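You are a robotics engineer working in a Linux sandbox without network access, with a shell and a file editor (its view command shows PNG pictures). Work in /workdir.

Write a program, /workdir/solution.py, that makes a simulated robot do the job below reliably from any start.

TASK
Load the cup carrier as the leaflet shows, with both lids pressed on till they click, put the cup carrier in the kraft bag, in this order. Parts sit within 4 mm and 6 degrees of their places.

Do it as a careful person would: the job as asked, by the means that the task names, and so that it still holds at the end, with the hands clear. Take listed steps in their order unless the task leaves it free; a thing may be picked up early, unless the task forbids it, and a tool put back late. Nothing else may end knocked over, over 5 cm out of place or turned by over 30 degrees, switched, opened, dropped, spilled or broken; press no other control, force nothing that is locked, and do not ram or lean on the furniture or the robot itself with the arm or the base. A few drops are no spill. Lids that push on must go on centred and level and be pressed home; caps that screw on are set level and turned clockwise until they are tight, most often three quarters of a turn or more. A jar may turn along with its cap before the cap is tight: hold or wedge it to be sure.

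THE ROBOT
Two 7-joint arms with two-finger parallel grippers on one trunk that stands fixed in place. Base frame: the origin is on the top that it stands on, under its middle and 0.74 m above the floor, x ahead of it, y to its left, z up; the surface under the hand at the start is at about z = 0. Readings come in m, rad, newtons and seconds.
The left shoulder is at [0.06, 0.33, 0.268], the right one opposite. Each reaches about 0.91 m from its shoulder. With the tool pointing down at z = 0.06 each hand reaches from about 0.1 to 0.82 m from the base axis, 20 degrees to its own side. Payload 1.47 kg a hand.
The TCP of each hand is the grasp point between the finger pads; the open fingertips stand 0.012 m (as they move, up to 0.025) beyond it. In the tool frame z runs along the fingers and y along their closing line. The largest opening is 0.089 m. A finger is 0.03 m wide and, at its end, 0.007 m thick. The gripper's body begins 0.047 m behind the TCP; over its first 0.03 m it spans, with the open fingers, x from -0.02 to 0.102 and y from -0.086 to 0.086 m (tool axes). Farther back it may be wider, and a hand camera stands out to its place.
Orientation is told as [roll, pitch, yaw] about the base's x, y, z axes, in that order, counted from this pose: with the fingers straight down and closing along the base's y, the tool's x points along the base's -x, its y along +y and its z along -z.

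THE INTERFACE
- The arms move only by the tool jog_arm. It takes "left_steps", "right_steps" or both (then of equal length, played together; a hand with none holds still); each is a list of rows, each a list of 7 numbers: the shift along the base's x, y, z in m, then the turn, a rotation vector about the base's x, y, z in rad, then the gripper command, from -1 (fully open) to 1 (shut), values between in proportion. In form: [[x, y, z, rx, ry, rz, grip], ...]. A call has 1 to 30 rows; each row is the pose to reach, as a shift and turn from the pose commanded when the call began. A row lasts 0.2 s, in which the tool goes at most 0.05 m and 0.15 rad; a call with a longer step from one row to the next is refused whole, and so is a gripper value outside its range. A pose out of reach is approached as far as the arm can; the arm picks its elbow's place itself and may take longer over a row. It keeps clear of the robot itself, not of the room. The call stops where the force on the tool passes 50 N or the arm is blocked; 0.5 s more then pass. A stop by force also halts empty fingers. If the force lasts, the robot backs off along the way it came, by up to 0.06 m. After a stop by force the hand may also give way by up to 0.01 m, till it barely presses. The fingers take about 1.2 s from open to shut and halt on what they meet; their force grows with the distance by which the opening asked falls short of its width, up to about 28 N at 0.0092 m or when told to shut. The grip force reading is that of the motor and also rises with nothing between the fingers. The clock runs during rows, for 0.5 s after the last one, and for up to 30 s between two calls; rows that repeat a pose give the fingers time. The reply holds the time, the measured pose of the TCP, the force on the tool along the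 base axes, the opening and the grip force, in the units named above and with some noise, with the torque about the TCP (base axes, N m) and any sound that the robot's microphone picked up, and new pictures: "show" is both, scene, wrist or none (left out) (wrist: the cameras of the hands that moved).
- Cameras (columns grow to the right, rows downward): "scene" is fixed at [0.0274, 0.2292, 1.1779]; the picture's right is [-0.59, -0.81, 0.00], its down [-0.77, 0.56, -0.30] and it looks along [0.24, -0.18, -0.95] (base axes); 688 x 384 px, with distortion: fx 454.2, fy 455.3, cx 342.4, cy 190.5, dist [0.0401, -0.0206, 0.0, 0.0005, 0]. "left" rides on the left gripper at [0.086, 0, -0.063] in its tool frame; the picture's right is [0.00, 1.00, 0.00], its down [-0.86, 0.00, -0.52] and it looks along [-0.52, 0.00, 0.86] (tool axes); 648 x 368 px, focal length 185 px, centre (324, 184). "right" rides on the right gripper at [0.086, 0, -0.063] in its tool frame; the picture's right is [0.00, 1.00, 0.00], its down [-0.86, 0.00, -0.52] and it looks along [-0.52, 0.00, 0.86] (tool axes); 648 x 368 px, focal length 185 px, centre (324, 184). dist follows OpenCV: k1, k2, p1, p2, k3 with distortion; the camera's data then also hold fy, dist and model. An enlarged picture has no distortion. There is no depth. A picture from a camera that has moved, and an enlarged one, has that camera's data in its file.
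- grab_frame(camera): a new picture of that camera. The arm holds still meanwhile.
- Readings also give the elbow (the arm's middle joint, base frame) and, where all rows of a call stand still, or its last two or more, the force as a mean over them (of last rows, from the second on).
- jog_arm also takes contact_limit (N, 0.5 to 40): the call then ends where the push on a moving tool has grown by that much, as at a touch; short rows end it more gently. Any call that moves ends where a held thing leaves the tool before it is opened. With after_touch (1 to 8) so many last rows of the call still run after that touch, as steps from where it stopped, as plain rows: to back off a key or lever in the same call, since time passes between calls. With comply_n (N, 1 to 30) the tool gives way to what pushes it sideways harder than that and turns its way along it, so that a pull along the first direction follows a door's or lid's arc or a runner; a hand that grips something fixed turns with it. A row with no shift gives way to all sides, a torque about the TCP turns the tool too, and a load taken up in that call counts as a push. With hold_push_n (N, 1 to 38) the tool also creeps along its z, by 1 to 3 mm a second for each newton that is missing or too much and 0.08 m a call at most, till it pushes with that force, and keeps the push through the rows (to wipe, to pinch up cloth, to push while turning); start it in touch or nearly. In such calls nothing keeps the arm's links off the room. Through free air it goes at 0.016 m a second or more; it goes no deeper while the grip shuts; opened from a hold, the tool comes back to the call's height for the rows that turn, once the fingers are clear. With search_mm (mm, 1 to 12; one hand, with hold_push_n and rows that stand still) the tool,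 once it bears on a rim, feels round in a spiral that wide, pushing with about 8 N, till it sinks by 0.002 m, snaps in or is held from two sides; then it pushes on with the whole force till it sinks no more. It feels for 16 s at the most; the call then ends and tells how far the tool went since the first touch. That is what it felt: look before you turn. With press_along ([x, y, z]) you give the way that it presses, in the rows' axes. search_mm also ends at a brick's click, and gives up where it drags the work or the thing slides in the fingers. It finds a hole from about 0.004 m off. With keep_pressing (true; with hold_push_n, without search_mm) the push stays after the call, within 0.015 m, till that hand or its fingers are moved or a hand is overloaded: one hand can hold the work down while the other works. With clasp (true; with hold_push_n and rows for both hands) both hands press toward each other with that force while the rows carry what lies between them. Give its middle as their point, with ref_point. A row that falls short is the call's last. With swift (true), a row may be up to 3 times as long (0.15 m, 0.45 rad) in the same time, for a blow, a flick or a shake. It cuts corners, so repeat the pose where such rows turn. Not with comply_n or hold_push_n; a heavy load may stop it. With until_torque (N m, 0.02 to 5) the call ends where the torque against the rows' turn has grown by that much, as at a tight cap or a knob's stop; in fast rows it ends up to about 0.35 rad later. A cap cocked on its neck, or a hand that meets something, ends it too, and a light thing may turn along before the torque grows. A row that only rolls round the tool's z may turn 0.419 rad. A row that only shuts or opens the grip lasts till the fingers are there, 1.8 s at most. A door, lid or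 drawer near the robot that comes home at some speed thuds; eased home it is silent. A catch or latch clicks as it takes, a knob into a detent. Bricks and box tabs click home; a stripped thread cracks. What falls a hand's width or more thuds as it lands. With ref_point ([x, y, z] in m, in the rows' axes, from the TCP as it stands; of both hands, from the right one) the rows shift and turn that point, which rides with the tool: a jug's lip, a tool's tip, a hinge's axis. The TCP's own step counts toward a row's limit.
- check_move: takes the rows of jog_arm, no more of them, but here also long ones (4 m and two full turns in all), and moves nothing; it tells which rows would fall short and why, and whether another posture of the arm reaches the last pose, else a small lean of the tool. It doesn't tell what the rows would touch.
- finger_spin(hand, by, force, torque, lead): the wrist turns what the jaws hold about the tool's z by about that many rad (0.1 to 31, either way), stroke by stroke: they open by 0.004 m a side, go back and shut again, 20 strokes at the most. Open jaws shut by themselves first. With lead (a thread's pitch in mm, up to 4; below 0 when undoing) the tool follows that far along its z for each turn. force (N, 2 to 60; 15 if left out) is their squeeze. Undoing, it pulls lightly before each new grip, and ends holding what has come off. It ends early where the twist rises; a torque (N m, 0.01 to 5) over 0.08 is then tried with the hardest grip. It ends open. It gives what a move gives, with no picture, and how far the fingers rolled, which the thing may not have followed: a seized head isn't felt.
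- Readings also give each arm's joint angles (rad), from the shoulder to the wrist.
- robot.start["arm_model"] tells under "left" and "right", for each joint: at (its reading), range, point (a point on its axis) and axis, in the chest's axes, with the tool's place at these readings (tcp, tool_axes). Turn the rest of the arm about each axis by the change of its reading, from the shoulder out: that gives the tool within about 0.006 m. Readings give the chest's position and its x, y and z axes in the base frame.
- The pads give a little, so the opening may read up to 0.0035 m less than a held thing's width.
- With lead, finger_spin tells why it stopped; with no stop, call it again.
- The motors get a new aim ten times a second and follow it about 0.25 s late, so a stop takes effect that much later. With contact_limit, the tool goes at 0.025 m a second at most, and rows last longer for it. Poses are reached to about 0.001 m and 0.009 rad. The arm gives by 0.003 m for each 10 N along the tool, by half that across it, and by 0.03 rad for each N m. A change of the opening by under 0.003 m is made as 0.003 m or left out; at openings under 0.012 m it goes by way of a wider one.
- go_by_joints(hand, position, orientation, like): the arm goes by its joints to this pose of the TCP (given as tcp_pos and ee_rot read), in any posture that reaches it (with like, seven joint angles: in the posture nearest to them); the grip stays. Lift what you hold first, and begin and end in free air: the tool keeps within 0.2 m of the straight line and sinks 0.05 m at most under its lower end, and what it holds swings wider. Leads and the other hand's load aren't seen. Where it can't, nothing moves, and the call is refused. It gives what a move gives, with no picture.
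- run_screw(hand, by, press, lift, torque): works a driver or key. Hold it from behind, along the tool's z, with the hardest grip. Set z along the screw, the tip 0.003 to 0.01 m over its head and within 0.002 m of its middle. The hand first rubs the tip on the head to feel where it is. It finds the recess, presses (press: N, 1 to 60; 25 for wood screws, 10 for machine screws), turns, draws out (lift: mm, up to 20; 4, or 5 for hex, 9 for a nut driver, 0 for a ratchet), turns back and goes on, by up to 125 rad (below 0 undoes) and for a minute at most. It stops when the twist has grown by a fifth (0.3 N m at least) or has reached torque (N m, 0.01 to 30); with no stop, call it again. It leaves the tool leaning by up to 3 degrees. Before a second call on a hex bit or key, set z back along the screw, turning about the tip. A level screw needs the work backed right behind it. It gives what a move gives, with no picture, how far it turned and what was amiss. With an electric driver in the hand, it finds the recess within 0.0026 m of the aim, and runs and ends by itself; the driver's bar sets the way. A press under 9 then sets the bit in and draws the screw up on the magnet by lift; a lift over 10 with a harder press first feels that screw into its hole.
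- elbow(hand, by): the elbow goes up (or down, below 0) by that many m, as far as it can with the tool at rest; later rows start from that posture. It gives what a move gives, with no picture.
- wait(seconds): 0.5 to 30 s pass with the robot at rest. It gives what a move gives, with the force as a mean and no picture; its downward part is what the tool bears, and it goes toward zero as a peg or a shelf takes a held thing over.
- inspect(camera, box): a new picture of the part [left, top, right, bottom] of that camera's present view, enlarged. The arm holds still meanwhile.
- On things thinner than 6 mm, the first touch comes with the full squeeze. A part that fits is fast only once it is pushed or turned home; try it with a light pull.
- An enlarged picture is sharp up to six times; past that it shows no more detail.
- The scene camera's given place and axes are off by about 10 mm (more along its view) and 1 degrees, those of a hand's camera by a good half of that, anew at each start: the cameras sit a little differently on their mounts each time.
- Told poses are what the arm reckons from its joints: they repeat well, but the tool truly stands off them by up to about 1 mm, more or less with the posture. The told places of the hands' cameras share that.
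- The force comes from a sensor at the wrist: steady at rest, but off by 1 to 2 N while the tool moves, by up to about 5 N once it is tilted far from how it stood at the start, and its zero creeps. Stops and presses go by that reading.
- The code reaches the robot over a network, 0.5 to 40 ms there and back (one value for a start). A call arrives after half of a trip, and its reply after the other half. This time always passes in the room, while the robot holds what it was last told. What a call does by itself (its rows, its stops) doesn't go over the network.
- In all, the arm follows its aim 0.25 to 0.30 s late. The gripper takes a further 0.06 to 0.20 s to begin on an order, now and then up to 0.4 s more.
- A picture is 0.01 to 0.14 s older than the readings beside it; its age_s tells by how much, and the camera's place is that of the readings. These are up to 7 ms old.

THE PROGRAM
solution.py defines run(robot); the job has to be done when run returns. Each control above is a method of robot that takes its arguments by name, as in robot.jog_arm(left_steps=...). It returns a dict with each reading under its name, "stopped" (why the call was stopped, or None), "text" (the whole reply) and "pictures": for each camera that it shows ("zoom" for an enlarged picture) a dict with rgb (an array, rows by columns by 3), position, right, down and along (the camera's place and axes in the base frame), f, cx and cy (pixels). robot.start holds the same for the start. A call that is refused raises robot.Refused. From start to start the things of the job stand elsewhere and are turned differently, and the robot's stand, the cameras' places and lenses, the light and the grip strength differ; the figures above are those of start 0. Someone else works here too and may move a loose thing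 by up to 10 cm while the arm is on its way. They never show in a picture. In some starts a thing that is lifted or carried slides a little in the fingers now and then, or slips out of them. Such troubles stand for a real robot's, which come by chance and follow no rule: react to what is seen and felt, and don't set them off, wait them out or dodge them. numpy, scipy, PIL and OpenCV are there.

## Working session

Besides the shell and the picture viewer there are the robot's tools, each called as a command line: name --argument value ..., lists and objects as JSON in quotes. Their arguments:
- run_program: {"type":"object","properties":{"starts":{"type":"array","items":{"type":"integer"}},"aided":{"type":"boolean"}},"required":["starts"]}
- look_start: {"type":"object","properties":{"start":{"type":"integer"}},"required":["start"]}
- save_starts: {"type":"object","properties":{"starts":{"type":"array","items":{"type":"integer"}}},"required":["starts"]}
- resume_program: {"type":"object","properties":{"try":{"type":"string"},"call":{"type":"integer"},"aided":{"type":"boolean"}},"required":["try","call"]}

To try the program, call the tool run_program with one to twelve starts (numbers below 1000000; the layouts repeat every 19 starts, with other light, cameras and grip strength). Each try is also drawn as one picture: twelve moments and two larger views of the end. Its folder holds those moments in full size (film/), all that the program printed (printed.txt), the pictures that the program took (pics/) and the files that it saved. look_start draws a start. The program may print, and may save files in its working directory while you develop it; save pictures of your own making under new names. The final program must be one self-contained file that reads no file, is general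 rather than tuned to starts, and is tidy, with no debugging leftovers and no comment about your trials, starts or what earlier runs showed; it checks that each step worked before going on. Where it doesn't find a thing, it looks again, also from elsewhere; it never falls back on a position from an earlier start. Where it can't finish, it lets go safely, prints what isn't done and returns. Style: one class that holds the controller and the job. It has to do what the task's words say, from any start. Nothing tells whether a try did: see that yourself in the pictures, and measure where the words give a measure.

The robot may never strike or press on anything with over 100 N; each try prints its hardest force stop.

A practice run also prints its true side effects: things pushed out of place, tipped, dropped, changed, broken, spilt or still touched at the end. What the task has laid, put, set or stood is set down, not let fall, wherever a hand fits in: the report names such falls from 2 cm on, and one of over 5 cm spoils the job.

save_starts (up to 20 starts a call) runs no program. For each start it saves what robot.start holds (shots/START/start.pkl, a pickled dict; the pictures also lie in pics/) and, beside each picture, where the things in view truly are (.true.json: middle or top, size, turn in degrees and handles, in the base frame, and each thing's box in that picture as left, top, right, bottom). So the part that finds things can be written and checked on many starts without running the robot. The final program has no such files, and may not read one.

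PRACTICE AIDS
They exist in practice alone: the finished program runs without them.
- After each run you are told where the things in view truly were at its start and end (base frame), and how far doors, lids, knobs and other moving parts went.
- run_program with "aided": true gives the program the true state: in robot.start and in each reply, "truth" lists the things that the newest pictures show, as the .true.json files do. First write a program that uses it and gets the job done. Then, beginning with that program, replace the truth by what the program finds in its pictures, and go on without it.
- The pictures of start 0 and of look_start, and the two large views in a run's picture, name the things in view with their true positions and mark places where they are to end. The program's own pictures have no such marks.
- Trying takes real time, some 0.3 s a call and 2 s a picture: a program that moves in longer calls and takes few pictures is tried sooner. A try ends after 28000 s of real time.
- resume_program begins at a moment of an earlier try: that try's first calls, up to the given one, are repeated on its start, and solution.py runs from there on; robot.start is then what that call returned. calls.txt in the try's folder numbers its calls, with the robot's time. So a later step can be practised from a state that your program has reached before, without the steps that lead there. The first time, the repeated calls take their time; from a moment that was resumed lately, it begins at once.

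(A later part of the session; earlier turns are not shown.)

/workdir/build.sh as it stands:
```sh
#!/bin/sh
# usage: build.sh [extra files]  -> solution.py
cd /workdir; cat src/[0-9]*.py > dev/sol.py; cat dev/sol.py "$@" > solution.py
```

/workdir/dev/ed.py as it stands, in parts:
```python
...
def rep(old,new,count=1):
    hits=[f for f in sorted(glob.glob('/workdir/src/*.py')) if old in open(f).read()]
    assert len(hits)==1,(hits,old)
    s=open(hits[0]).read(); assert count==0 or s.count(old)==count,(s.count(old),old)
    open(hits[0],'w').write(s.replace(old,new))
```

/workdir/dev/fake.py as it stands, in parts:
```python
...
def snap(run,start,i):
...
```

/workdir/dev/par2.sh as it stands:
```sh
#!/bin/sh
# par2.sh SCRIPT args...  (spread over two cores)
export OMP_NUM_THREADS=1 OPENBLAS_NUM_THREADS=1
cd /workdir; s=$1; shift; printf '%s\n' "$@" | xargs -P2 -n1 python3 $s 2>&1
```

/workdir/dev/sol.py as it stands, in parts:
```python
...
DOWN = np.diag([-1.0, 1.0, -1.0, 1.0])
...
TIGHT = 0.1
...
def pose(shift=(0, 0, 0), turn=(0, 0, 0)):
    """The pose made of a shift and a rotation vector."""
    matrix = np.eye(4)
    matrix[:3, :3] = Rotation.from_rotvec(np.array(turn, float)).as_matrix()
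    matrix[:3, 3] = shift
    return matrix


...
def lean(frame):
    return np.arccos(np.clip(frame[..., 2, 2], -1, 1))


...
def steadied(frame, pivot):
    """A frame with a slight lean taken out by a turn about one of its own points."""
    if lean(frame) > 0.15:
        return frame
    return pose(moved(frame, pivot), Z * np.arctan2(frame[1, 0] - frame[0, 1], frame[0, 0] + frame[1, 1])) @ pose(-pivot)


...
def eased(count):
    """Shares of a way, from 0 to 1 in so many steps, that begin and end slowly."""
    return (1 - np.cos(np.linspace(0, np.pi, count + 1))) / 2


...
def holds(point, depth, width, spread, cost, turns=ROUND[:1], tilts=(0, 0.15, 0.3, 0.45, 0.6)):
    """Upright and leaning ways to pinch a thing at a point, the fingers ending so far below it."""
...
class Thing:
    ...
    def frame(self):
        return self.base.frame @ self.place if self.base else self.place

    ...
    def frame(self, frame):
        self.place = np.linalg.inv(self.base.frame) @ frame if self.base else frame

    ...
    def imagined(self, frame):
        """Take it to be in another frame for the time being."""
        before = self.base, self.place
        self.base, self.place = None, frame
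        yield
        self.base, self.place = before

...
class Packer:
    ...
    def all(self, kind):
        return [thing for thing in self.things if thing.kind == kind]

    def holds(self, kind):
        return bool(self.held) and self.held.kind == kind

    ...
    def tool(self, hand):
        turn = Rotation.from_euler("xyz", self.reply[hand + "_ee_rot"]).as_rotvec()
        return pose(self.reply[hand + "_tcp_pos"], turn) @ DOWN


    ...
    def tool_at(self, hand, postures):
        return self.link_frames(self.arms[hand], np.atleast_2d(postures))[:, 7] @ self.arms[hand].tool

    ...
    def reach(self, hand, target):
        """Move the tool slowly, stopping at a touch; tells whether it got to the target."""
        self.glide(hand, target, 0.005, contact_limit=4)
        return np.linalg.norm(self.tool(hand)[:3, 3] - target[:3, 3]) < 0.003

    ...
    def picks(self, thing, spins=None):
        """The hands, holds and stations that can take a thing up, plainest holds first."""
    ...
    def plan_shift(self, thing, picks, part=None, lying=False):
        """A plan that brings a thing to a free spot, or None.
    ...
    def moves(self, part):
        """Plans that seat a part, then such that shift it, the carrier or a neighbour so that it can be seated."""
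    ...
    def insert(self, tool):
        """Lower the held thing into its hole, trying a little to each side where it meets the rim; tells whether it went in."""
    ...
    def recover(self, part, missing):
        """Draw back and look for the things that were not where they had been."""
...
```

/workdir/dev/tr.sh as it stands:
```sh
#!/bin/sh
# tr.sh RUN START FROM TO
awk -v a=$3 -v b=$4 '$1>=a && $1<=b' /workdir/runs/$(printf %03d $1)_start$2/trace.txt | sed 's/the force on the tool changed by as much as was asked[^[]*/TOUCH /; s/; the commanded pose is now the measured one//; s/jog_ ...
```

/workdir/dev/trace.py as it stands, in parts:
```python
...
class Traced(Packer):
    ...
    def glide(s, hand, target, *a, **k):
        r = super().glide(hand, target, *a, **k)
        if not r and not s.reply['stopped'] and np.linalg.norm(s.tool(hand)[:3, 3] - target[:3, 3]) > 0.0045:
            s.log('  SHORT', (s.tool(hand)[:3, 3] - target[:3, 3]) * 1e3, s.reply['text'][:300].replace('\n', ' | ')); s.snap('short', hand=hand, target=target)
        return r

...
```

```bash
cd /workdir; pkill -f par2.sh; pkill xargs; pkill -f mc.py; dev/tr.sh 50 112 170 230; echo ------; dev/tr.sh 50 108 150 300
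```

```text
 174   247    fit#49 zoom napkin q 0.85 n 22 d [-0.5  1.3 -0.5] [-0.3 -0.1  0.1] err [ 0.4 -0.  -0.5] tilt 0.3/0
 174   247   done [-0.4 37.1 11.5] lean 0.3
 174   247   snap#3 advance cup
 174   247 TAKE carrier right lean 9 margins 0.19 0.98 [  94.6 -204.2   -0. ] -> None
 183   280    fit#52 zoom carrier q 0.82 n 247 d [ 0.1  0.1 -0.5] [ 0.  -0.  -0.2] err [-0.6  0.4 -1. ] tilt 0.0/0
 187   284    fit#55 zoom carrier q 0.81 n 232 d [ 0.2  0.3 -0.7] [-0.   0.  -0.3] err [-0.5  0.7 -1.2] tilt 0.0/0
 191   300 PUT carrier None width 0.0061
 196   314    fit#56 HELD carrier q 0.71 d [ 1.1  0.  -1.5] [-0.2 11.8  0.1] err [-1.9 -1.6  2.3] tilt 11.8/12
 196   314   NOT IN [ 175.1 -184.3  196.7] lean 11.8
 196   314   MISSING []
 197   315   snap#4 advance cup
 197   315 PUT carrier None width 0.0061
 207   367    fit#57 HELD carrier q 0.75 d [0.8 0.3 5.2] [ 0.  -6.3 -0.1] err [ 0.4 -0.1 -0.8] tilt 6.7/6
 207   367   NOT IN [ 294.3 -120.3  184.3] lean 6.7
 207   367   MISSING []
 208   369   snap#5 advance cup
 208   369 PUT carrier None width 0.0061
 209   369   REFUSED jog_arm row 17 steps farther than a row can; nothing moved
 209   369 PUT carrier None width 0.0061
 213   382    fit#58 HELD carrier q 0.73 d [-0.9 -0.1  0.3] [ 0.2  0.2 -0. ] err [-0.5 -0.4 -0.6] tilt 0.5/0
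 215   393    stop row 21 (right hand): TOUCH [] [ 297.4 -127.7  184.6] [0.3, -0.3, -0.1] 0.0061
 220   397    fit#63 zoom carrier q 0.85 n 247 d [ 0.2 -0.1 -0.3] [ 0.  -0.   0.1] err [-0.2  0.2 -0.8] tilt 0.0/0
 220   397   done [ 300.8 -139.9    0. ] lean 0.0
------
 159   203 survey [('leaflet', None, [553.0, 251.0, -0.0]), ('bag', None, [256.0, -209.0, 0.0]), ('carrier', None, [265.0, 13.0, -0.0]), ('stand', None, [217.0, 417.0, 0.0]), ('cup', 'red', 
 159   203   snap#0 advance vial
 159   203 TAKE vial left lean 26 margins 1.00 0.82 [380.4 425.6   0. ] -> carrier
 166   243    fit#6 zoom vial q 0.71 n 71 d [0.4 0.6 1. ] [ 0.  0. -0.] err [-0.9  0.8  1. ] tilt 0.0/0
 170   246    fit#11 zoom vial q 0.76 n 73 d [ 0.   0.2 -0.1] [ 0.  0. -0.] err [-0.3 -0.1 -0.1] tilt 0.0/0
 173   253 PUT vial carrier width 0.0221
 177   256    fit#15 zoom carrier q 0.73 n 193 d [-0.1  0.  -0.7] [ 0.  -0.  -0.2] err [-0.2  0.  -1.2] tilt 0.0/0
 178   256    fit#16 HELD vial q 0.63 d [ 0.3  0.3 -0.9] [-0.  -0.8  0. ] err [-0.1 -0.1 -0. ] tilt 0.8/0
 181   262    stop row 10 (left hand): TOUCH [] [318.8 -13.9  92.4] [0.2, 0.3, 0.3] 0.0221
 186   266    fit#19 zoom vial q 0.73 n 45 d [-0.1 -0.   0.5] [0.2 0.1 0. ] err [-1.1  0.8  0.5] tilt 0.2/0
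 186   266   done [-48.9  35.9  12.5] lean 0.2
 186   266   snap#1 advance vial
 186   266 TAKE carrier left lean 0 margins 1.00 1.00 [264.8  14.4  -0. ] -> None
 191   280    fit#24 zoom carrier q 0.81 n 293 d [-0.1 -0.6 -1.2] [ 0.  -0.   0.1] err [ 0.2  1.5 -1.7] tilt 0.0/0
 195   284    fit#27 zoom carrier q 0.83 n 280 d [ 0.1 -0.5 -0.7] [ 0. -0. -0.] err [-0.1  0.6 -1.2] tilt 0.0/0
 199   296    stop row 17 (left hand): the held thing left the tool [] [262.6  28.6 289.6] [0.1, 0.3, -0.2] 0.0
 199   296   MISSING ['carrier']
 200   297 FIND AGAIN carrier
 220   313   snap#2 search carrier
 220   313   search 0.66 (array([243. ,  47.7,  -0. ]), '0') 1s
 220   313   found True [-21.9  33.9   0. ] err [-0.   0.7 -0.5] tilt 0.0/0 [([0.243, 0.047, 0.089], 0)]
 221   315   snap#3 advance vial
 221   315 TAKE vial left lean 9 margins 1.00 0.59 [120.1 573.5   0. ] -> carrier
 227   325    fit#31 zoom vial q 0.75 n 71 d [0.5 0.3 2.2] [0. 0. 0.] err [ 0.4 -0.4  2.2] tilt 0.0/0
 231   328    fit#35 zoom vial q 0.79 n 71 d [-0.2 -0.4 -0.4] [-0.  0.  0.] err [ 0.8 -0.4 -0.4] tilt 0.0/0
 234   335    stop row 10 (left hand): the held thing left the tool ['heard: thud'] [120.6 574.  269.4] [0.1, 0.1, -0.5] 0.0112
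 234   335   MISSING ['vial']
 234   335 FIND AGAIN vial
 254   352   snap#4 search vial
 254   352   search 0.69 (array([ 87. , 549.4,  11.3]), '90') 10s
 254   352   found True [-34.  -24.3  11.3] err [-0.  -1.5  0.3] tilt 90.0/90 [([0.059, 0.53, 0.011], 90), ([0.298, 0.02, 0.047], 0)]
 254   352   snap#5 advance vial
 254   352 TAKE vial left lean 53 margins 0.83 0.80 [ 87.  549.4  11.3] -> carrier
 259   377    fit#39 zoom vial q 0.86 n 32 d [-0.4 -0.6  1.3] [ 0.  -0.  -0.1] err [ 2.8 -1.9  1.6] tilt 90.0/90
 263   381    fit#43 zoom vial q 0.87 n 55 d [-0.4 -0.   0.4] [-0.   0.   0.3] err [ 1.7 -0.9  0.7] tilt 90.0/90
 266   387 PUT vial carrier width 0.0221
 271   395    fit#47 zoom carrier q 0.78 n 131 d [ 0.5  0.  -0.5] [-0.   0.   0.2] err [ 0.5 -0.8 -1. ] tilt 0.0/0
 272   395    fit#48 HELD vial q 0.56 d [ 0.6 -0.1 -1.8] [ 0.  -3.4 -0. ] err [0.4 0.1 0.7] tilt 2.8/1
 275   401    stop row 10 (left hand): TOUCH [] [184.1  12.6  92.6] [0.4, 0.1, 0.1] 0.0221
 280   405    fit#52 zoom vial q 0.73 n 45 d [ 0.1 -0.5  0.5] [-0.4 -0.3 -0. ] err [ 1.5 -0.3  0.5] tilt 0.6/0
 280   405   done [48.9 36.9 12.5] lean 0.6
 280   405   snap#6 advance napkin
 280   405 PUSH napkin
```

```bash
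cd /workdir; dev/tr.sh 50 103 135 270; ls runs/050_start103; cat runs/050_start112/printed.txt | tail
```

```text
 137   205    fit#37 zoom carrier q 0.81 n 240 d [-0.   0.3 -0.6] [-0.   0.   0.1] err [ 1.  -0.1 -1.1] tilt 0.0/0
 138   205    fit#38 HELD vial q 0.54 d [ 0.2  0.1 -0.8] [ 0.  -0.2 -0. ] err [ 0.3 -0.1  0.1] tilt 0.3/0
 141   211    stop row 10 (left hand): TOUCH [] [ 382.8 -224.    90.7] [0.2, -0.3, 1.1] 0.0216
 146   216    fit#42 zoom vial q 0.85 n 45 d [0.2 0.6 0.4] [0.2 0.1 0. ] err [0.2 0.1 0.4] tilt 0.2/0
 146   216   done [48.5 36.6 12.4] lean 0.2
 146   216   snap#2 advance napkin
 146   216 TAKE napkin left lean 34 margins 0.59 0.41 [149.2 197.    4.9] -> carrier
 151   223    fit#46 zoom napkin q 0.74 n 22 d [ 0.1  0.5 -0.4] [ 0.1 -0.2 -0.1] err [-0.5  0.8 -0.4] tilt 0.3/0
 155   227    fit#49 zoom napkin q 0.80 n 29 d [ 0.  -0.6 -0.6] [-0.4  0.   0. ] err [-0.6  0.2 -1. ] tilt 0.2/0
 158   234 PUT napkin carrier width 0.0464
 162   241    fit#54 zoom carrier q 0.77 n 229 d [-0.1  0.2 -0.3] [0.  0.  0.1] err [ 0.2  0.4 -0.8] tilt 0.0/0
 163   241    fit#55 HELD napkin q 0.84 d [0.7 0.  1.3] [ 0.  -1.2 -0. ] err [-1.1 -0.9  6. ] tilt 1.3/1
 166   247    stop row 10 (left hand): TOUCH [] [ 359.  -180.4  122.2] [0.1, 0.4, 1.6] 0.0464
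 166   247   NOT IN [ 354.6 -184.    17.7] lean 0.3
 166   247   MISSING []
 167   249   snap#3 advance napkin
 167   249 PUT napkin carrier width 0.0464
 171   251    fit#60 zoom carrier q 0.76 n 224 d [ 0.   0.2 -0.3] [0. 0. 0.] err [ 0.   0.4 -0.8] tilt 0.0/0
 172   251    fit#61 HELD napkin q 0.95 d [-0.8  0.   0.9] [ 0.   0.2 -0. ] err [-0.9 -0.6  4.7] tilt 0.2/0
 175   256    stop row 10 (left hand): TOUCH [] [ 358.  -180.2  122. ] [-0.1, 0.0, 1.0] 0.0464
 175   256   NOT IN [ 353.1 -183.4   16.4] lean 0.1
 175   256   MISSING ['carrier']
 176   259 FIND AGAIN carrier
 197   281   found True [ 0.2  0.1 -0. ] err [-0.8  0.5 -0.5] tilt 0.0/0 [([0.325, -0.205, 0.089], 0)]
 197   281   snap#4 advance napkin
 197   281 PUT napkin None width 0.0464
 201   287    fit#62 HELD napkin q 0.77 d [-1.   0.  -0.8] [-0.  -0.6  0. ] err [ 0.9 -0.5  7.7] tilt 0.6/0
 203   291    stop row 7 (left hand): TOUCH [] [396.9 163.7 113. ] [-0.5, -0.2, 2.3] 0.0464
 203   291   NOT IN [400.7 160.2   7.5] lean 0.3
 203   291   MISSING []
 204   294   snap#5 advance napkin
 204   294 PUT napkin None width 0.0464
 208   299    fit#63 HELD napkin q 0.90 d [-0.4  0.   0. ] [-0.  -0.7  0. ] err [ 0.1 -0.   7.2] tilt 0.7/1
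 210   303    stop row 7 (left hand): TOUCH [] [395.9 159.6 113.1] [0.3, -0.3, 1.2] 0.0464
 210   303   NOT IN [400.6 160.4   7.4] lean 0.2
 210   303   MISSING []
 211   306   snap#6 advance napkin
 211   306 PUT napkin None width 0.0464
 215   311    fit#64 HELD napkin q 0.79 d [0.3 0.  0.6] [-0.  -0.3  0. ] err [-1.3  1.1  6.6] tilt 0.3/0
 217   315    stop row 7 (left hand): TOUCH [] [403.3 156.2 113. ] [-0.4, -0.6, 2.2] 0.0464
 217   315   NOT IN [399.2 159.7   7.1] lean 0.2
 217   315   MISSING []
 218   318   snap#7 advance napkin
 218   318 PUT napkin None width 0.0464
 222   327    fit#65 HELD napkin q 0.84 d [-0.6  0.   0.8] [ 0.   0.9 -0. ] err [-1.6  0.1  5.9] tilt 1.1/1
 224   331    stop row 7 (left hand): TOUCH [] [405.3 159.6 113.4] [-0.2, 0.1, 1.1] 0.0464
 224   331   NOT IN [399.9 159.3   6.4] lean 0.2
 224   331   MISSING []
 225   333   snap#8 advance napkin
 225   333 PUT napkin None width 0.0464
 229   338    fit#66 HELD napkin q 0.84 d [-1.   0.  -0.4] [-0.   0.7  0. ] err [ 0.1 -0.8  5.7] tilt 0.7/1
 231   343    stop row 7 (left hand): TOUCH [] [399.5 163.8 113.5] [0.1, -0.6, 0.6] 0.0464
 231   343   NOT IN [400.6 160.4   6.2] lean 0.1
 231   343   MISSING []
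 232   345   snap#9 advance napkin
 232   345 PUT napkin None width 0.0464
 236   353    fit#67 HELD napkin q 0.82 d [0.  0.  0.5] [-0.  -0.4  0. ] err [-0.   0.6  5.4] tilt 0.4/0
 238   357    stop row 7 (left hand): TOUCH [] [401.2 155.5 113.4] [-0.2, -0.1, 1.4] 0.0464
 238   357   NOT IN [399.8 159.4   5.7] lean 0.2
 238   357   MISSING []
 239   359   snap#10 advance napkin
 239   359 PUT napkin None width 0.0464
 243   368    fit#68 HELD napkin q 0.83 d [-0.8  0.   0.3] [0.  0.5 0. ] err [-1.2 -0.2  5.3] tilt 0.5/1
 245   372    stop row 7 (left hand): TOUCH [] [403.  161.3 114.2] [-0.2, 0.2, 1.1] 0.0464
 245   372   NOT IN [399.9 160.    5.8] lean 0.3
 245   372   MISSING []
 246   375   snap#11 advance napkin
 246   375 PUT napkin None width 0.0464
 250   384    fit#69 HELD napkin q 0.89 d [-1.6  0.   0.9] [0.  0.2 0. ] err [-0.2  0.8  3.8] tilt 0.5/1
 251   385    stop row 5 (left hand): the held thing left the tool ['heard: thud'] [398.9 157.3 204.9] [0.0, -0.3, 0.3] 0.0388
 251   385   MISSING ['napkin']
 252   387 FIND AGAIN napkin
calls.txt
film
film.png
fits.pkl
pics
printed.txt
snaps.pkl
solution.py
trace.txt
not in carrier 196
not in carrier 207
shifted carrier 220
Stopped, since row 17 steps farther than a row can; nothing moved. Not in place: cup, cup, lid, lid, straw, straw, carrier.
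```

```bash
cd /workdir; cat dev/fake.py; cat /tmp/t6.py; cat dev/show.py | head -40; python3 dev/show.py 50:103 55 61 62
```

```text
import pickle,sys,json,numpy as np
sys.path.insert(0,'/workdir/dev')
np.set_printoptions(precision=3,suppress=True,linewidth=200)
class Fake:
    class Refused(Exception): pass
    def __init__(s,n): s.start=pickle.load(open(f'/workdir/shots/{n}/start.pkl','rb'))
def load(n): return pickle.load(open(f'/workdir/data/s{n}.pkl','rb'))
def truths(T):
    import sol
    K={'cup carrier':'carrier','black tea cup':'cup','green tea cup':'cup','syrup vial':'vial','paper-wrapped straw':'straw','napkin bundle':'napkin','sip lid':'lid','kraft bag':'bag','leaflet':'leaflet','straw stand':'stand'}
    out=[]
    for t in T:
        if t['name'] not in K: continue
        k=K[t['name']]
        if k=='bag':
            c=np.array(t['corners']); d=c[2]-c[1]; f=sol.pose((*c.mean(0)[:2],0),sol.Z*np.arctan2(d[1],d[0]))
        else: f=sol.pose((*t['centre'][:2],t['foot_top_z'][0]),sol.Z*np.radians(t['yaw']))
        if not any(o.kind==k and np.linalg.norm(o.frame[:2,3]-f[:2,3])<0.02 for o in out):
            out.append(sol.Thing(k,f,colour={'black':'red','green':'green'}.get(t['name'][:5])))
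    return out
def views(D,tags='ab'):
    import sol
    return [sol.View(e['hand'],e['pic'],e['tool'],sol.placed(e['tool'],sol.fingers(sol.OPEN)),sol.MAST) for e in D['log'] if e['tag'] in tags]
def overlay(c,view,things,box=None,scale=1,gam=0.7,reach=0.002):
    import sol,cv2
    im=(255*(view.rgb[:,:,::-1]/255.)**gam).astype(np.uint8); o=np.zeros(2)
    if box is not None: o=np.array(box[:2]); im=im[box[1]:box[3],box[0]:box[2]]
    im=cv2.resize(im,None,fx=scale,fy=scale,interpolation=cv2.INTER_CUBIC)
    for t in things:
        for v,e in c.sightings(t,[view]):
            e=sol.turned(t.frame,e); px,_=c.project(v,e['point']); m,con,ef=c.match(v,e,reach)
            for p,mm,cc,f in zip(px,m,con,ef):
                ok=cc>0.15 and abs(mm)<max(0.8,0.0008*np.linalg.norm(f))
                cv2.circle(im,tuple(np.rint(((p-o+0.5)*scale-0.5)*16).astype(int)),20,(0,255,0) if ok else (255,0,255),-1,cv2.LINE_AA,4)
    return im
def sheet(ims,n,out='/tmp/o.png'):
    import cv2
    H=max(i.shape[0] for i in ims);W=max(i.shape[1] for i in ims)
    l=[cv2.copyMakeBorder(i,0,H-i.shape[0],0,W-i.shape[1],cv2.BORDER_CONSTANT) for i in ims]
    while len(l)%n: l.append(np.zeros_like(l[0]))
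    cv2.imwrite(out,np.vstack([np.hstack(l[i:i+n]) for i in range(0,len(l),n)]))
def fits(run,start='*'):
    import sol,glob
    F=pickle.load(open(glob.glob(f'/workdir/runs/{int(run):03d}_start{start}')[0]+'/fits.pkl','rb'))
    for f in F:
        v=sol.View.__new__(sol.View); v.__dict__.update(f['view']); f['view']=old(v)
    return F
def restore(f,c=None,key='before'):
    import sol
    c=c or sol.Packer(Fake(0)); c.mounts=f['mounts']; c.things=[sol.Thing(k,fr) for k,fr,me in f['state'] if not me]
    t=sol.Thing(f['kind'],f[key]); c.things.append(t); return c,t

def snap(run,start,i):
    import sol
    from types import SimpleNamespace
    S=pickle.load(open(f'/workdir/runs/{int(run):03d}_start{start}/snaps.pkl','rb'))[i]
    r=Fake(0); r.start=S['start']; c=sol.Packer(r)
    c.things=[sol.Thing(k,p,None,col) for k,p,b,col in S['things']]
    for t,(k,p,b,col) in zip(c.things,S['things']): t.base=None if b is None else c.things[b]
    c.reply,c.mounts,c.opening,c.working=S['reply'],S['mounts'],S['opening'],S['working']
    if S['held'] is not None: c.held=c.things[S['held']]; c.way=SimpleNamespace(**S['way'])
    if S['ground'] is not None: c.ground=sol.Delaunay(S['ground'])
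    c.failures,c.hover=S['failures'],S['hover']
    if 'views' in S:
        V=[]
        for d in S['views']:
            v=sol.View.__new__(sol.View); v.__dict__.update(d); V.append(old(v))
        S['views']=V
    return c,S

def old(v):
    import sol
    if not hasattr(v,'jaws'): v.jaws=v.fingers; v.body=sol.MAST
    return v
import sys,time,glob; sys.path.insert(0,'dev')
from fake import *; from sol import *
NAMES = {'cup carrier': 'carrier', 'black tea cup': 'cup', 'green tea cup': 'cup', 'syrup vial': 'vial', 'paper-wrapped straw': 'straw','napkin bundle': 'napkin', 'sip lid': 'lid'}
MID = dict(carrier=0.0885, cup=0.0575, vial=0.035, straw=0.075, napkin=0.045, lid=0.01)
for arg in sys.argv[1:]:
    r,s,*I=map(int,arg.split(':'))
    A=pickle.load(open(f'runs/{r:03d}_start{s}/snaps.pkl','rb'))
    I=I or [i for i,x in enumerate(A) if x['tag'].startswith('search')]; del A
    for i in I:
        c,S=snap(r,s,i); t=c.things[S['thing']]; t0=time.time()
        [c.refine_mount(S['views'][-1].hand,S['views']) for _ in range(3)]
        c.things=[o for o in c.things if not o.rests_on(t)]
        flat,prop=FALLEN.get(t.kind,([],[])); lo,hi=S['spot']-S['radius'],S['spot']+S['radius']
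        T=[x for x in S['truth'] if NAMES.get(x['name'])==t.kind]
        def d(f):
            m=moved(f,Z*MID[t.kind]); x=min(T,key=lambda x:np.linalg.norm(m-x['centre'])) if T else None
            return '%.0fmm %.0f/%s'%(1e3*np.linalg.norm(m-x['centre']),np.degrees(lean(f)),x.get('tilt')) if x else '?'
        o=[]
        for R,lw in (([np.eye(4)]+flat,STANDING),(prop if S['radius']<0.2 else [],PROPPED)):
            F=c.find(t.kind,S['views'],lo,hi,R,lw) if R else []
            G=[]
            for q,f in F:
                if all(np.linalg.norm(moved(f,Z*MID[t.kind])-moved(g,Z*MID[t.kind]))>0.005 for _,g in G): G.append((q,f))
            o.append(', '.join('%.2f sh%.2f %s'%(q,c.shown(Thing(t.kind,f),S['views']),d(f)) for q,f in G[:2])+' %.0fs'%(time.time()-t0))
        print(s,i,t.kind,' || '.join(o),flush=True)
import sys; sys.path.insert(0,'dev')
from fake import *
run,start=sys.argv[1].split(':')
F=fits(run,start); ims=[]
import cv2
for i in map(int,sys.argv[2:]):
    c,t=restore(F[i],key='after'); v=F[i]['view']; im=overlay(c,v,[t],scale=min(1,648/max(v.size))); cv2.putText(im,'#%d %s %.2f f%d'%(i,t.kind,F[i]['q'],v.focal),(4,14),0,0.5,(0,255,255),1); ims.append(im)
sheet(ims,2)
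```

View /workdir/runs/050_start108/film.png

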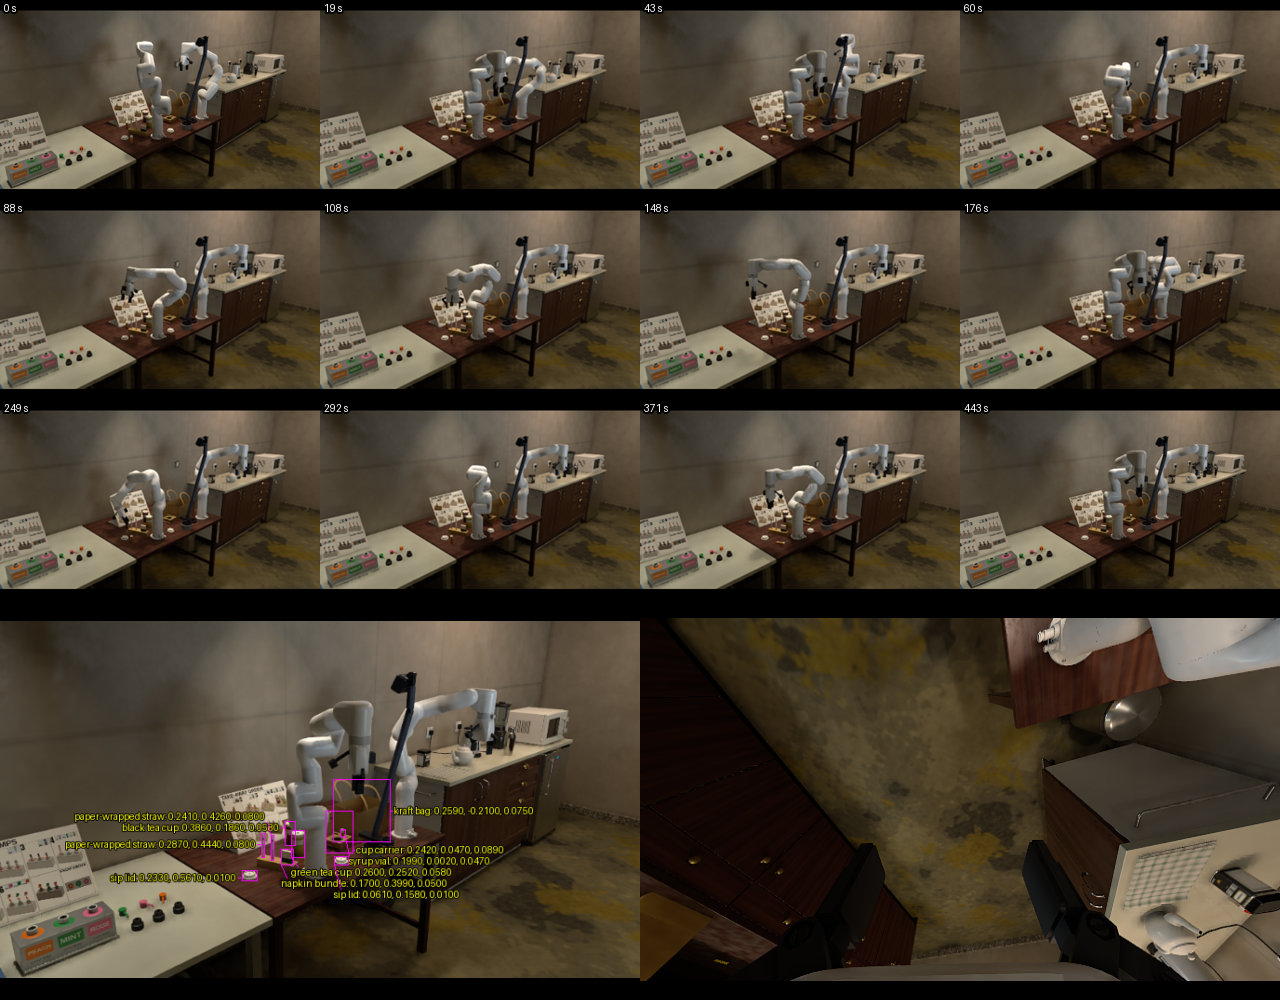

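```bash
cd /workdir; cat > /tmp/t20.py <<'E'
import sys,time; sys.path.insert(0,'dev')
from fake import *; from sol import *
c,S=snap(50,108,6); part=c.things[S['part']]
for t in c.things: print(t.kind,t.frame[:3,3],np.degrees(np.arctan2(t.frame[1,0],t.frame[0,0])).round())
t0=time.time()
P=list(c.picks(part))
for h,w,p in P: print(h,'w',w.width,'lean',np.degrees(lean(w.tool@DOWN)).round(),'m %.2f'%p.margin)
print(time.time()-t0)
car=c.all('carrier')[0]
PC=list(c.picks(car))
for h,w,p in PC: print('car',h,'lean',np.degrees(lean(w.tool@DOWN)).round(),'m %.2f'%p.margin)
for pl in c.moves(part): print(pl and (pl.thing.kind,pl.hand,pl.margin,pl.seat.frame[:3,3]),time.time()-t0)
E
python3 /tmp/t20.py; grep -h "TAKE" runs/04[4589]_start{70,89,51,32}/trace.txt 2>/dev/null | head -30
```

```text
leaflet [ 0.553  0.251 -0.   ] -89.0
bag [ 0.256 -0.209  0.   ] 0.0
carrier [ 0.242  0.047 -0.   ] -169.0
stand [0.217 0.417 0.   ] 21.0
cup [0.386 0.186 0.   ] -0.0
cup [0.26  0.252 0.   ] 2.0
lid [0.06  0.159 0.   ] 0.0
lid [0.233 0.561 0.   ] 0.0
vial [0.297 0.022 0.013] -139.0
vial [0.201 0.001 0.012] 146.0
napkin [0.17  0.4   0.006] -159.0
straw [0.241 0.424 0.006] -159.0
straw [0.287 0.442 0.006] -159.0
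left w 0.05 lean 34.0 m 0.11
left w 0.05 lean 34.0 m 0.11
left w 0.05 lean 41.0 m 0.13
left w 0.05 lean 41.0 m 0.13
left w 0.05 lean 48.0 m 0.16
left w 0.05 lean 48.0 m 0.16
left w 0.014 lean 26.0 m 0.02
0.9338300228118896
car left lean 0.0 m 1.00
car right lean 0.0 m 1.00
car left lean 0.0 m 1.00
car right lean 0.0 m 1.00
car left lean 9.0 m 1.00
car right lean 9.0 m 1.00
car left lean 9.0 m 1.00
car right lean 9.0 m 1.00
car left lean 9.0 m 1.00
car right lean 9.0 m 1.00
car left lean 9.0 m 1.00
car right lean 9.0 m 1.00
car left lean 17.0 m 1.00
car right lean 17.0 m 1.00
car left lean 17.0 m 1.00
car right lean 17.0 m 1.00
car left lean 17.0 m 1.00
car right lean 17.0 m 1.00
car left lean 17.0 m 1.00
car right lean 17.0 m 1.00
car left lean 26.0 m 1.00
car right lean 26.0 m 1.00
car left lean 26.0 m 1.00
car right lean 26.0 m 1.00
car left lean 26.0 m 1.00
car right lean 26.0 m 1.00
car left lean 26.0 m 0.98
car right lean 26.0 m 1.00
car left lean 34.0 m 0.59
car right lean 34.0 m 1.00
car left lean 34.0 m 0.71
car right lean 34.0 m 1.00
car left lean 34.0 m 0.62
car right lean 34.0 m 0.62
car left lean 34.0 m 0.75
car right lean 34.0 m 1.00
None 3.380727529525757
None 22.540400505065918
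None 35.77446699142456
None 35.77448749542236
None 56.408334732055664
None 70.50451683998108
  98   121 TAKE vial left lean 26 margins 1.00 0.82 [119.6 574.8   0. ] -> carrier
 129   182 TAKE carrier left lean 0 margins 1.00 1.00 [266.1  13.2  -0. ] -> None
 157   232 TAKE vial left lean 17 margins 1.00 0.96 [380.7 426.7  -0. ] -> carrier
 187   264 TAKE napkin left lean 34 margins 0.11 0.37 [170.4 400.6   5.2] -> carrier
 217   327 TAKE cup left lean 0 margins 1.00 0.96 [386.5 187.1  -0. ] -> carrier
 248   363 TAKE cup left lean 0 margins 1.00 0.95 [260.3 252.9  -0. ] -> carrier
 278   394 TAKE lid left lean 0 margins 1.00 0.78 [232.8 562.6   0. ] -> cup
 314   432 TAKE lid right lean 0 margins 0.58 0.78 [ 60.4 159.5   0. ] -> cup
 355   484 TAKE straw left lean 0 margins 1.00 1.00 [240.7 425.5   5.3] -> carrier
 389   525 TAKE straw left lean 0 margins 1.00 1.00 [287.5 443.1   5.3] -> carrier
 419   558 TAKE carrier right lean 0 margins 1.00 1.00 [241.5  60.4   0. ] -> bag
 461   617 TAKE carrier right lean 0 margins 1.00 1.00 [240.6  60.2   0. ] -> bag
  94   112 TAKE vial left lean 26 margins 1.00 0.82 [380.2 424.7   0. ] -> carrier
 124   173 TAKE carrier left lean 0 margins 1.00 1.00 [265.   11.7  -0. ] -> None
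 152   223 TAKE vial left lean 17 margins 1.00 0.96 [119.9 573.2   0. ] -> carrier
 183   260 TAKE napkin left lean 48 margins 0.12 1.00 [169.8 398.5   4.7] -> None
 212   322 TAKE napkin left lean 17 margins 1.00 0.23 [360. 320.   0.] -> carrier
 242   354 TAKE cup left lean 0 margins 1.00 0.98 [385.7 185.2  -0. ] -> carrier
 273   390 TAKE cup left lean 0 margins 1.00 0.95 [259.7 251.    0. ] -> carrier
 303   422 TAKE lid left lean 0 margins 1.00 0.78 [232.9 560.6   0. ] -> cup
 339   460 TAKE lid right lean 0 margins 0.63 0.78 [ 60.  157.7   0. ] -> cup
 381   516 TAKE straw left lean 0 margins 0.99 1.00 [240.2 425.7   5. ] -> carrier
 415   559 TAKE straw left lean 0 margins 1.00 1.00 [286.8 443.    4.9] -> carrier
 445   592 TAKE carrier right lean 0 margins 1.00 1.00 [240.8  59.6   0. ] -> bag
```

View /tmp/o.png

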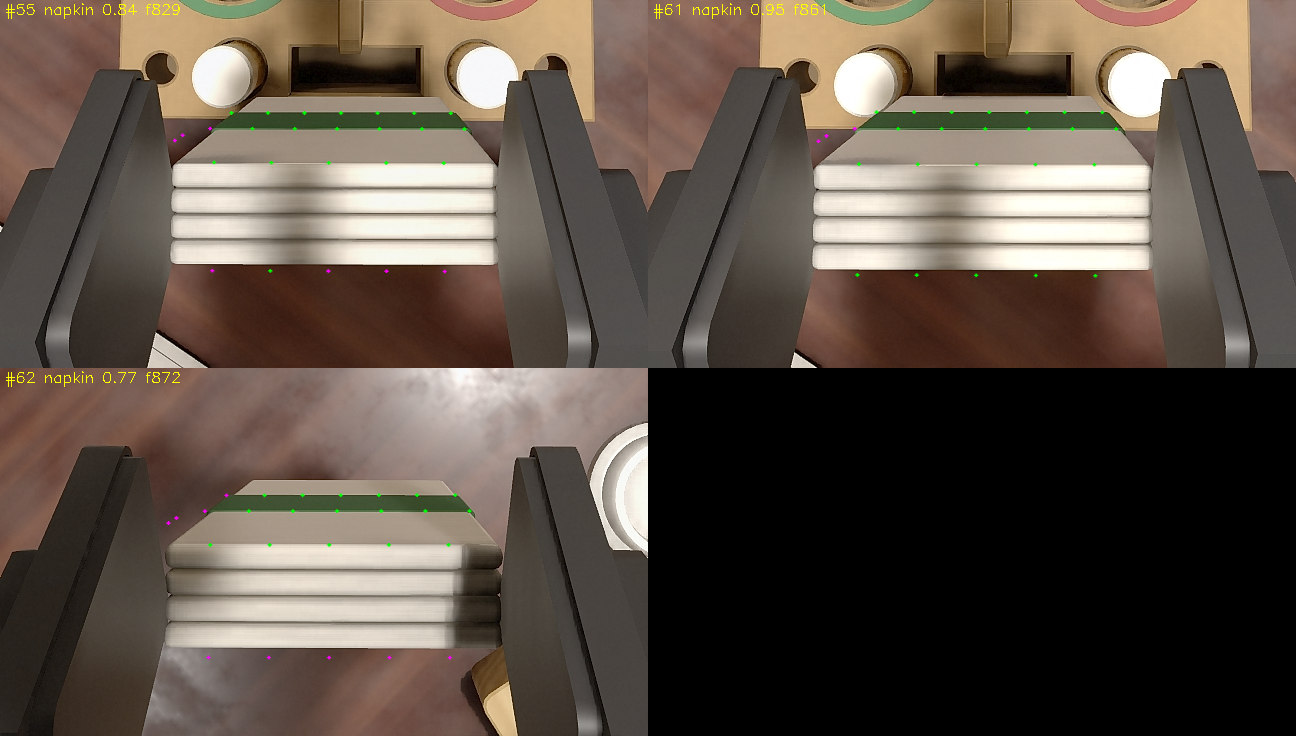

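```bash
cd /workdir; cat dev/ed.py; python3 - <<'E'
import sys; sys.path.insert(0,'dev')
from ed import rep
rep('''def steadied(frame, pivot):
    """A frame with a slight lean taken out by a turn about one of its own points."""
    if lean(frame) > 0.15:
        return frame
''','''def steadied(frame, pivot, slight=0.15):
    """A frame with a slight lean taken out by a turn about one of its own points."""
    if lean(frame) > slight:
        return frame
''')
rep('''        joints, start = self.joints(hand), self.tool(hand)
        for share in (1, 0.5, 0.3, 0.15):
            tools = self.tool_at(hand, joints + np.outer(share * eased(30), posture - joints))
            if self.holds("carrier"):
                tools = np.array([steadied(tool @ np.linalg.inv(self.way.tool), self.way.point) @ self.way.tool for tool in tools])
''','''        def level(tool):
            return steadied(tool @ np.linalg.inv(self.way.tool), self.way.point, np.pi) @ self.way.tool if self.holds("carrier") else tool

        if self.holds("carrier") and lean(self.held.frame) > 0.03:
            self.glide(hand, level(self.tool(hand)), 0.01)
        joints, start = self.joints(hand), self.tool(hand)
        for share in (1, 0.5, 0.3, 0.15):
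            tools = np.array([level(tool) for tool in self.tool_at(hand, joints + np.outer(share * eased(30), posture - joints))])
''')
rep('''        """Let the held thing down until it bears on something; tells whether that is at this tool pose."""
        self.reach(self.working, pose(-Z * 0.0025) @ tool)
        return self.tool(self.working)[2, 3] - tool[2, 3] < 0.003
''','''        """Let the held thing down until it bears on something; tells whether that is at this tool pose, or a slide's length above."""
        self.reach(self.working, pose(-Z * 0.0025) @ tool)
        return self.tool(self.working)[2, 3] - tool[2, 3] < 0.012
''')
rep('''        If a part is given, it has to be one after which that part can be loaded, or stood up if it lies.
        """
        with thing.imagined(pose(-Z)):
''','''        If a part is given, it has to be one after which that part can be loaded, or stood up if it lies.
        """
        tight = []
        with thing.imagined(pose(-Z)):
''')
rep('''            if shift and (not part or then and then.margin > 1.9 * TIGHT):
                return shift
        return None
''','''            if shift and (not part or then and then.margin > 1.9 * TIGHT):
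                return shift
            if shift and then:
                shift.margin = min(shift.margin, 0.85 * then.margin)
                tight.append(shift)
        return max(tight, key=lambda shift: shift.margin, default=None)
''')
rep('''            yield (fallen or self.held) and self.plan_shift(thing, picks)
''','''            anywhere = self.plan_shift(thing, picks)
            if anywhere and not (fallen or self.held):
                anywhere.margin = 0
            yield anywhere
''')
rep('''                self.recover(part, list(missing.args))
''','''                self.recover(part, list(missing.args))
            except self.robot.Refused:
                self.recover(part, [])
''')
E
./build.sh dev/trace.py; python3 /tmp/t20.py | tail -8; cat dev/pl.py; cat dev/par.sh
```

```text
import glob
def rep(old,new,count=1):
    hits=[f for f in sorted(glob.glob('/workdir/src/*.py')) if old in open(f).read()]
    assert len(hits)==1,(hits,old)
    s=open(hits[0]).read(); assert count==0 or s.count(old)==count,(s.count(old),old)
    open(hits[0],'w').write(s.replace(old,new))
car left lean 34.0 m 0.75
car right lean 34.0 m 1.00
None 3.368051767349243
('carrier', 'left', np.float64(0.09092875976749386), array([0.3 , 0.06, 0.  ])) 22.595391750335693
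None 35.389702558517456
('napkin', 'left', 0, array([0.36, 0.32, 0.  ])) 35.56638264656067
None 55.072606801986694
None 69.22502160072327
import sys,time; sys.path.insert(0,'dev')
from fake import *; from sol import *
def show(p):
    return p.thing.kind[:3]+' %s%.0f %.1f/%.1f'%(p.hand[0],np.degrees(lean(p.pick.tool@DOWN)),p.pick.margin,p.place.margin)
for n in map(int,sys.argv[1:]):
    t=time.time(); c=Packer(Fake(n)); c.things=truths(load(n)['truth']); o=[]
    c.ground = Delaunay(np.vstack([moved(thing.frame, SKINS[thing.kind])[:, :2] for thing in c.things if thing.kind != "leaflet"]))
    for _ in range(16):
        if not c.undone(): break
        x=c.undone()[0]; p=c.next_move(x)
        if not p: o.append(x.kind+' NONE'); break
        c.working=p.hand; p.thing.base=p.seat.base; p.thing.frame=p.place.tool@np.linalg.inv(p.way.tool)
        o.append(show(p) if p.seat.base else 'SHIFT %s %s'%(show(p),p.thing.frame[:2,3]))
    print(n,' | '.join(o),round(time.time()-t),flush=True)
#!/bin/sh
export OMP_NUM_THREADS=1 OPENBLAS_NUM_THREADS=1
cd /workdir; python3 $1 0 1 2 3 4 5 6 7 8 9 > /tmp/a.txt 2>&1 &  python3 $1 10 11 12 13 14 15 16 17 18 > /tmp/b.txt 2>&1; wait; cat /tmp/a.txt /tmp/b.txt
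```

```bash
cd /workdir; ./build.sh; python3 -c "import ast;ast.parse(open('solution.py').read())"
```

```text
(no output)
```

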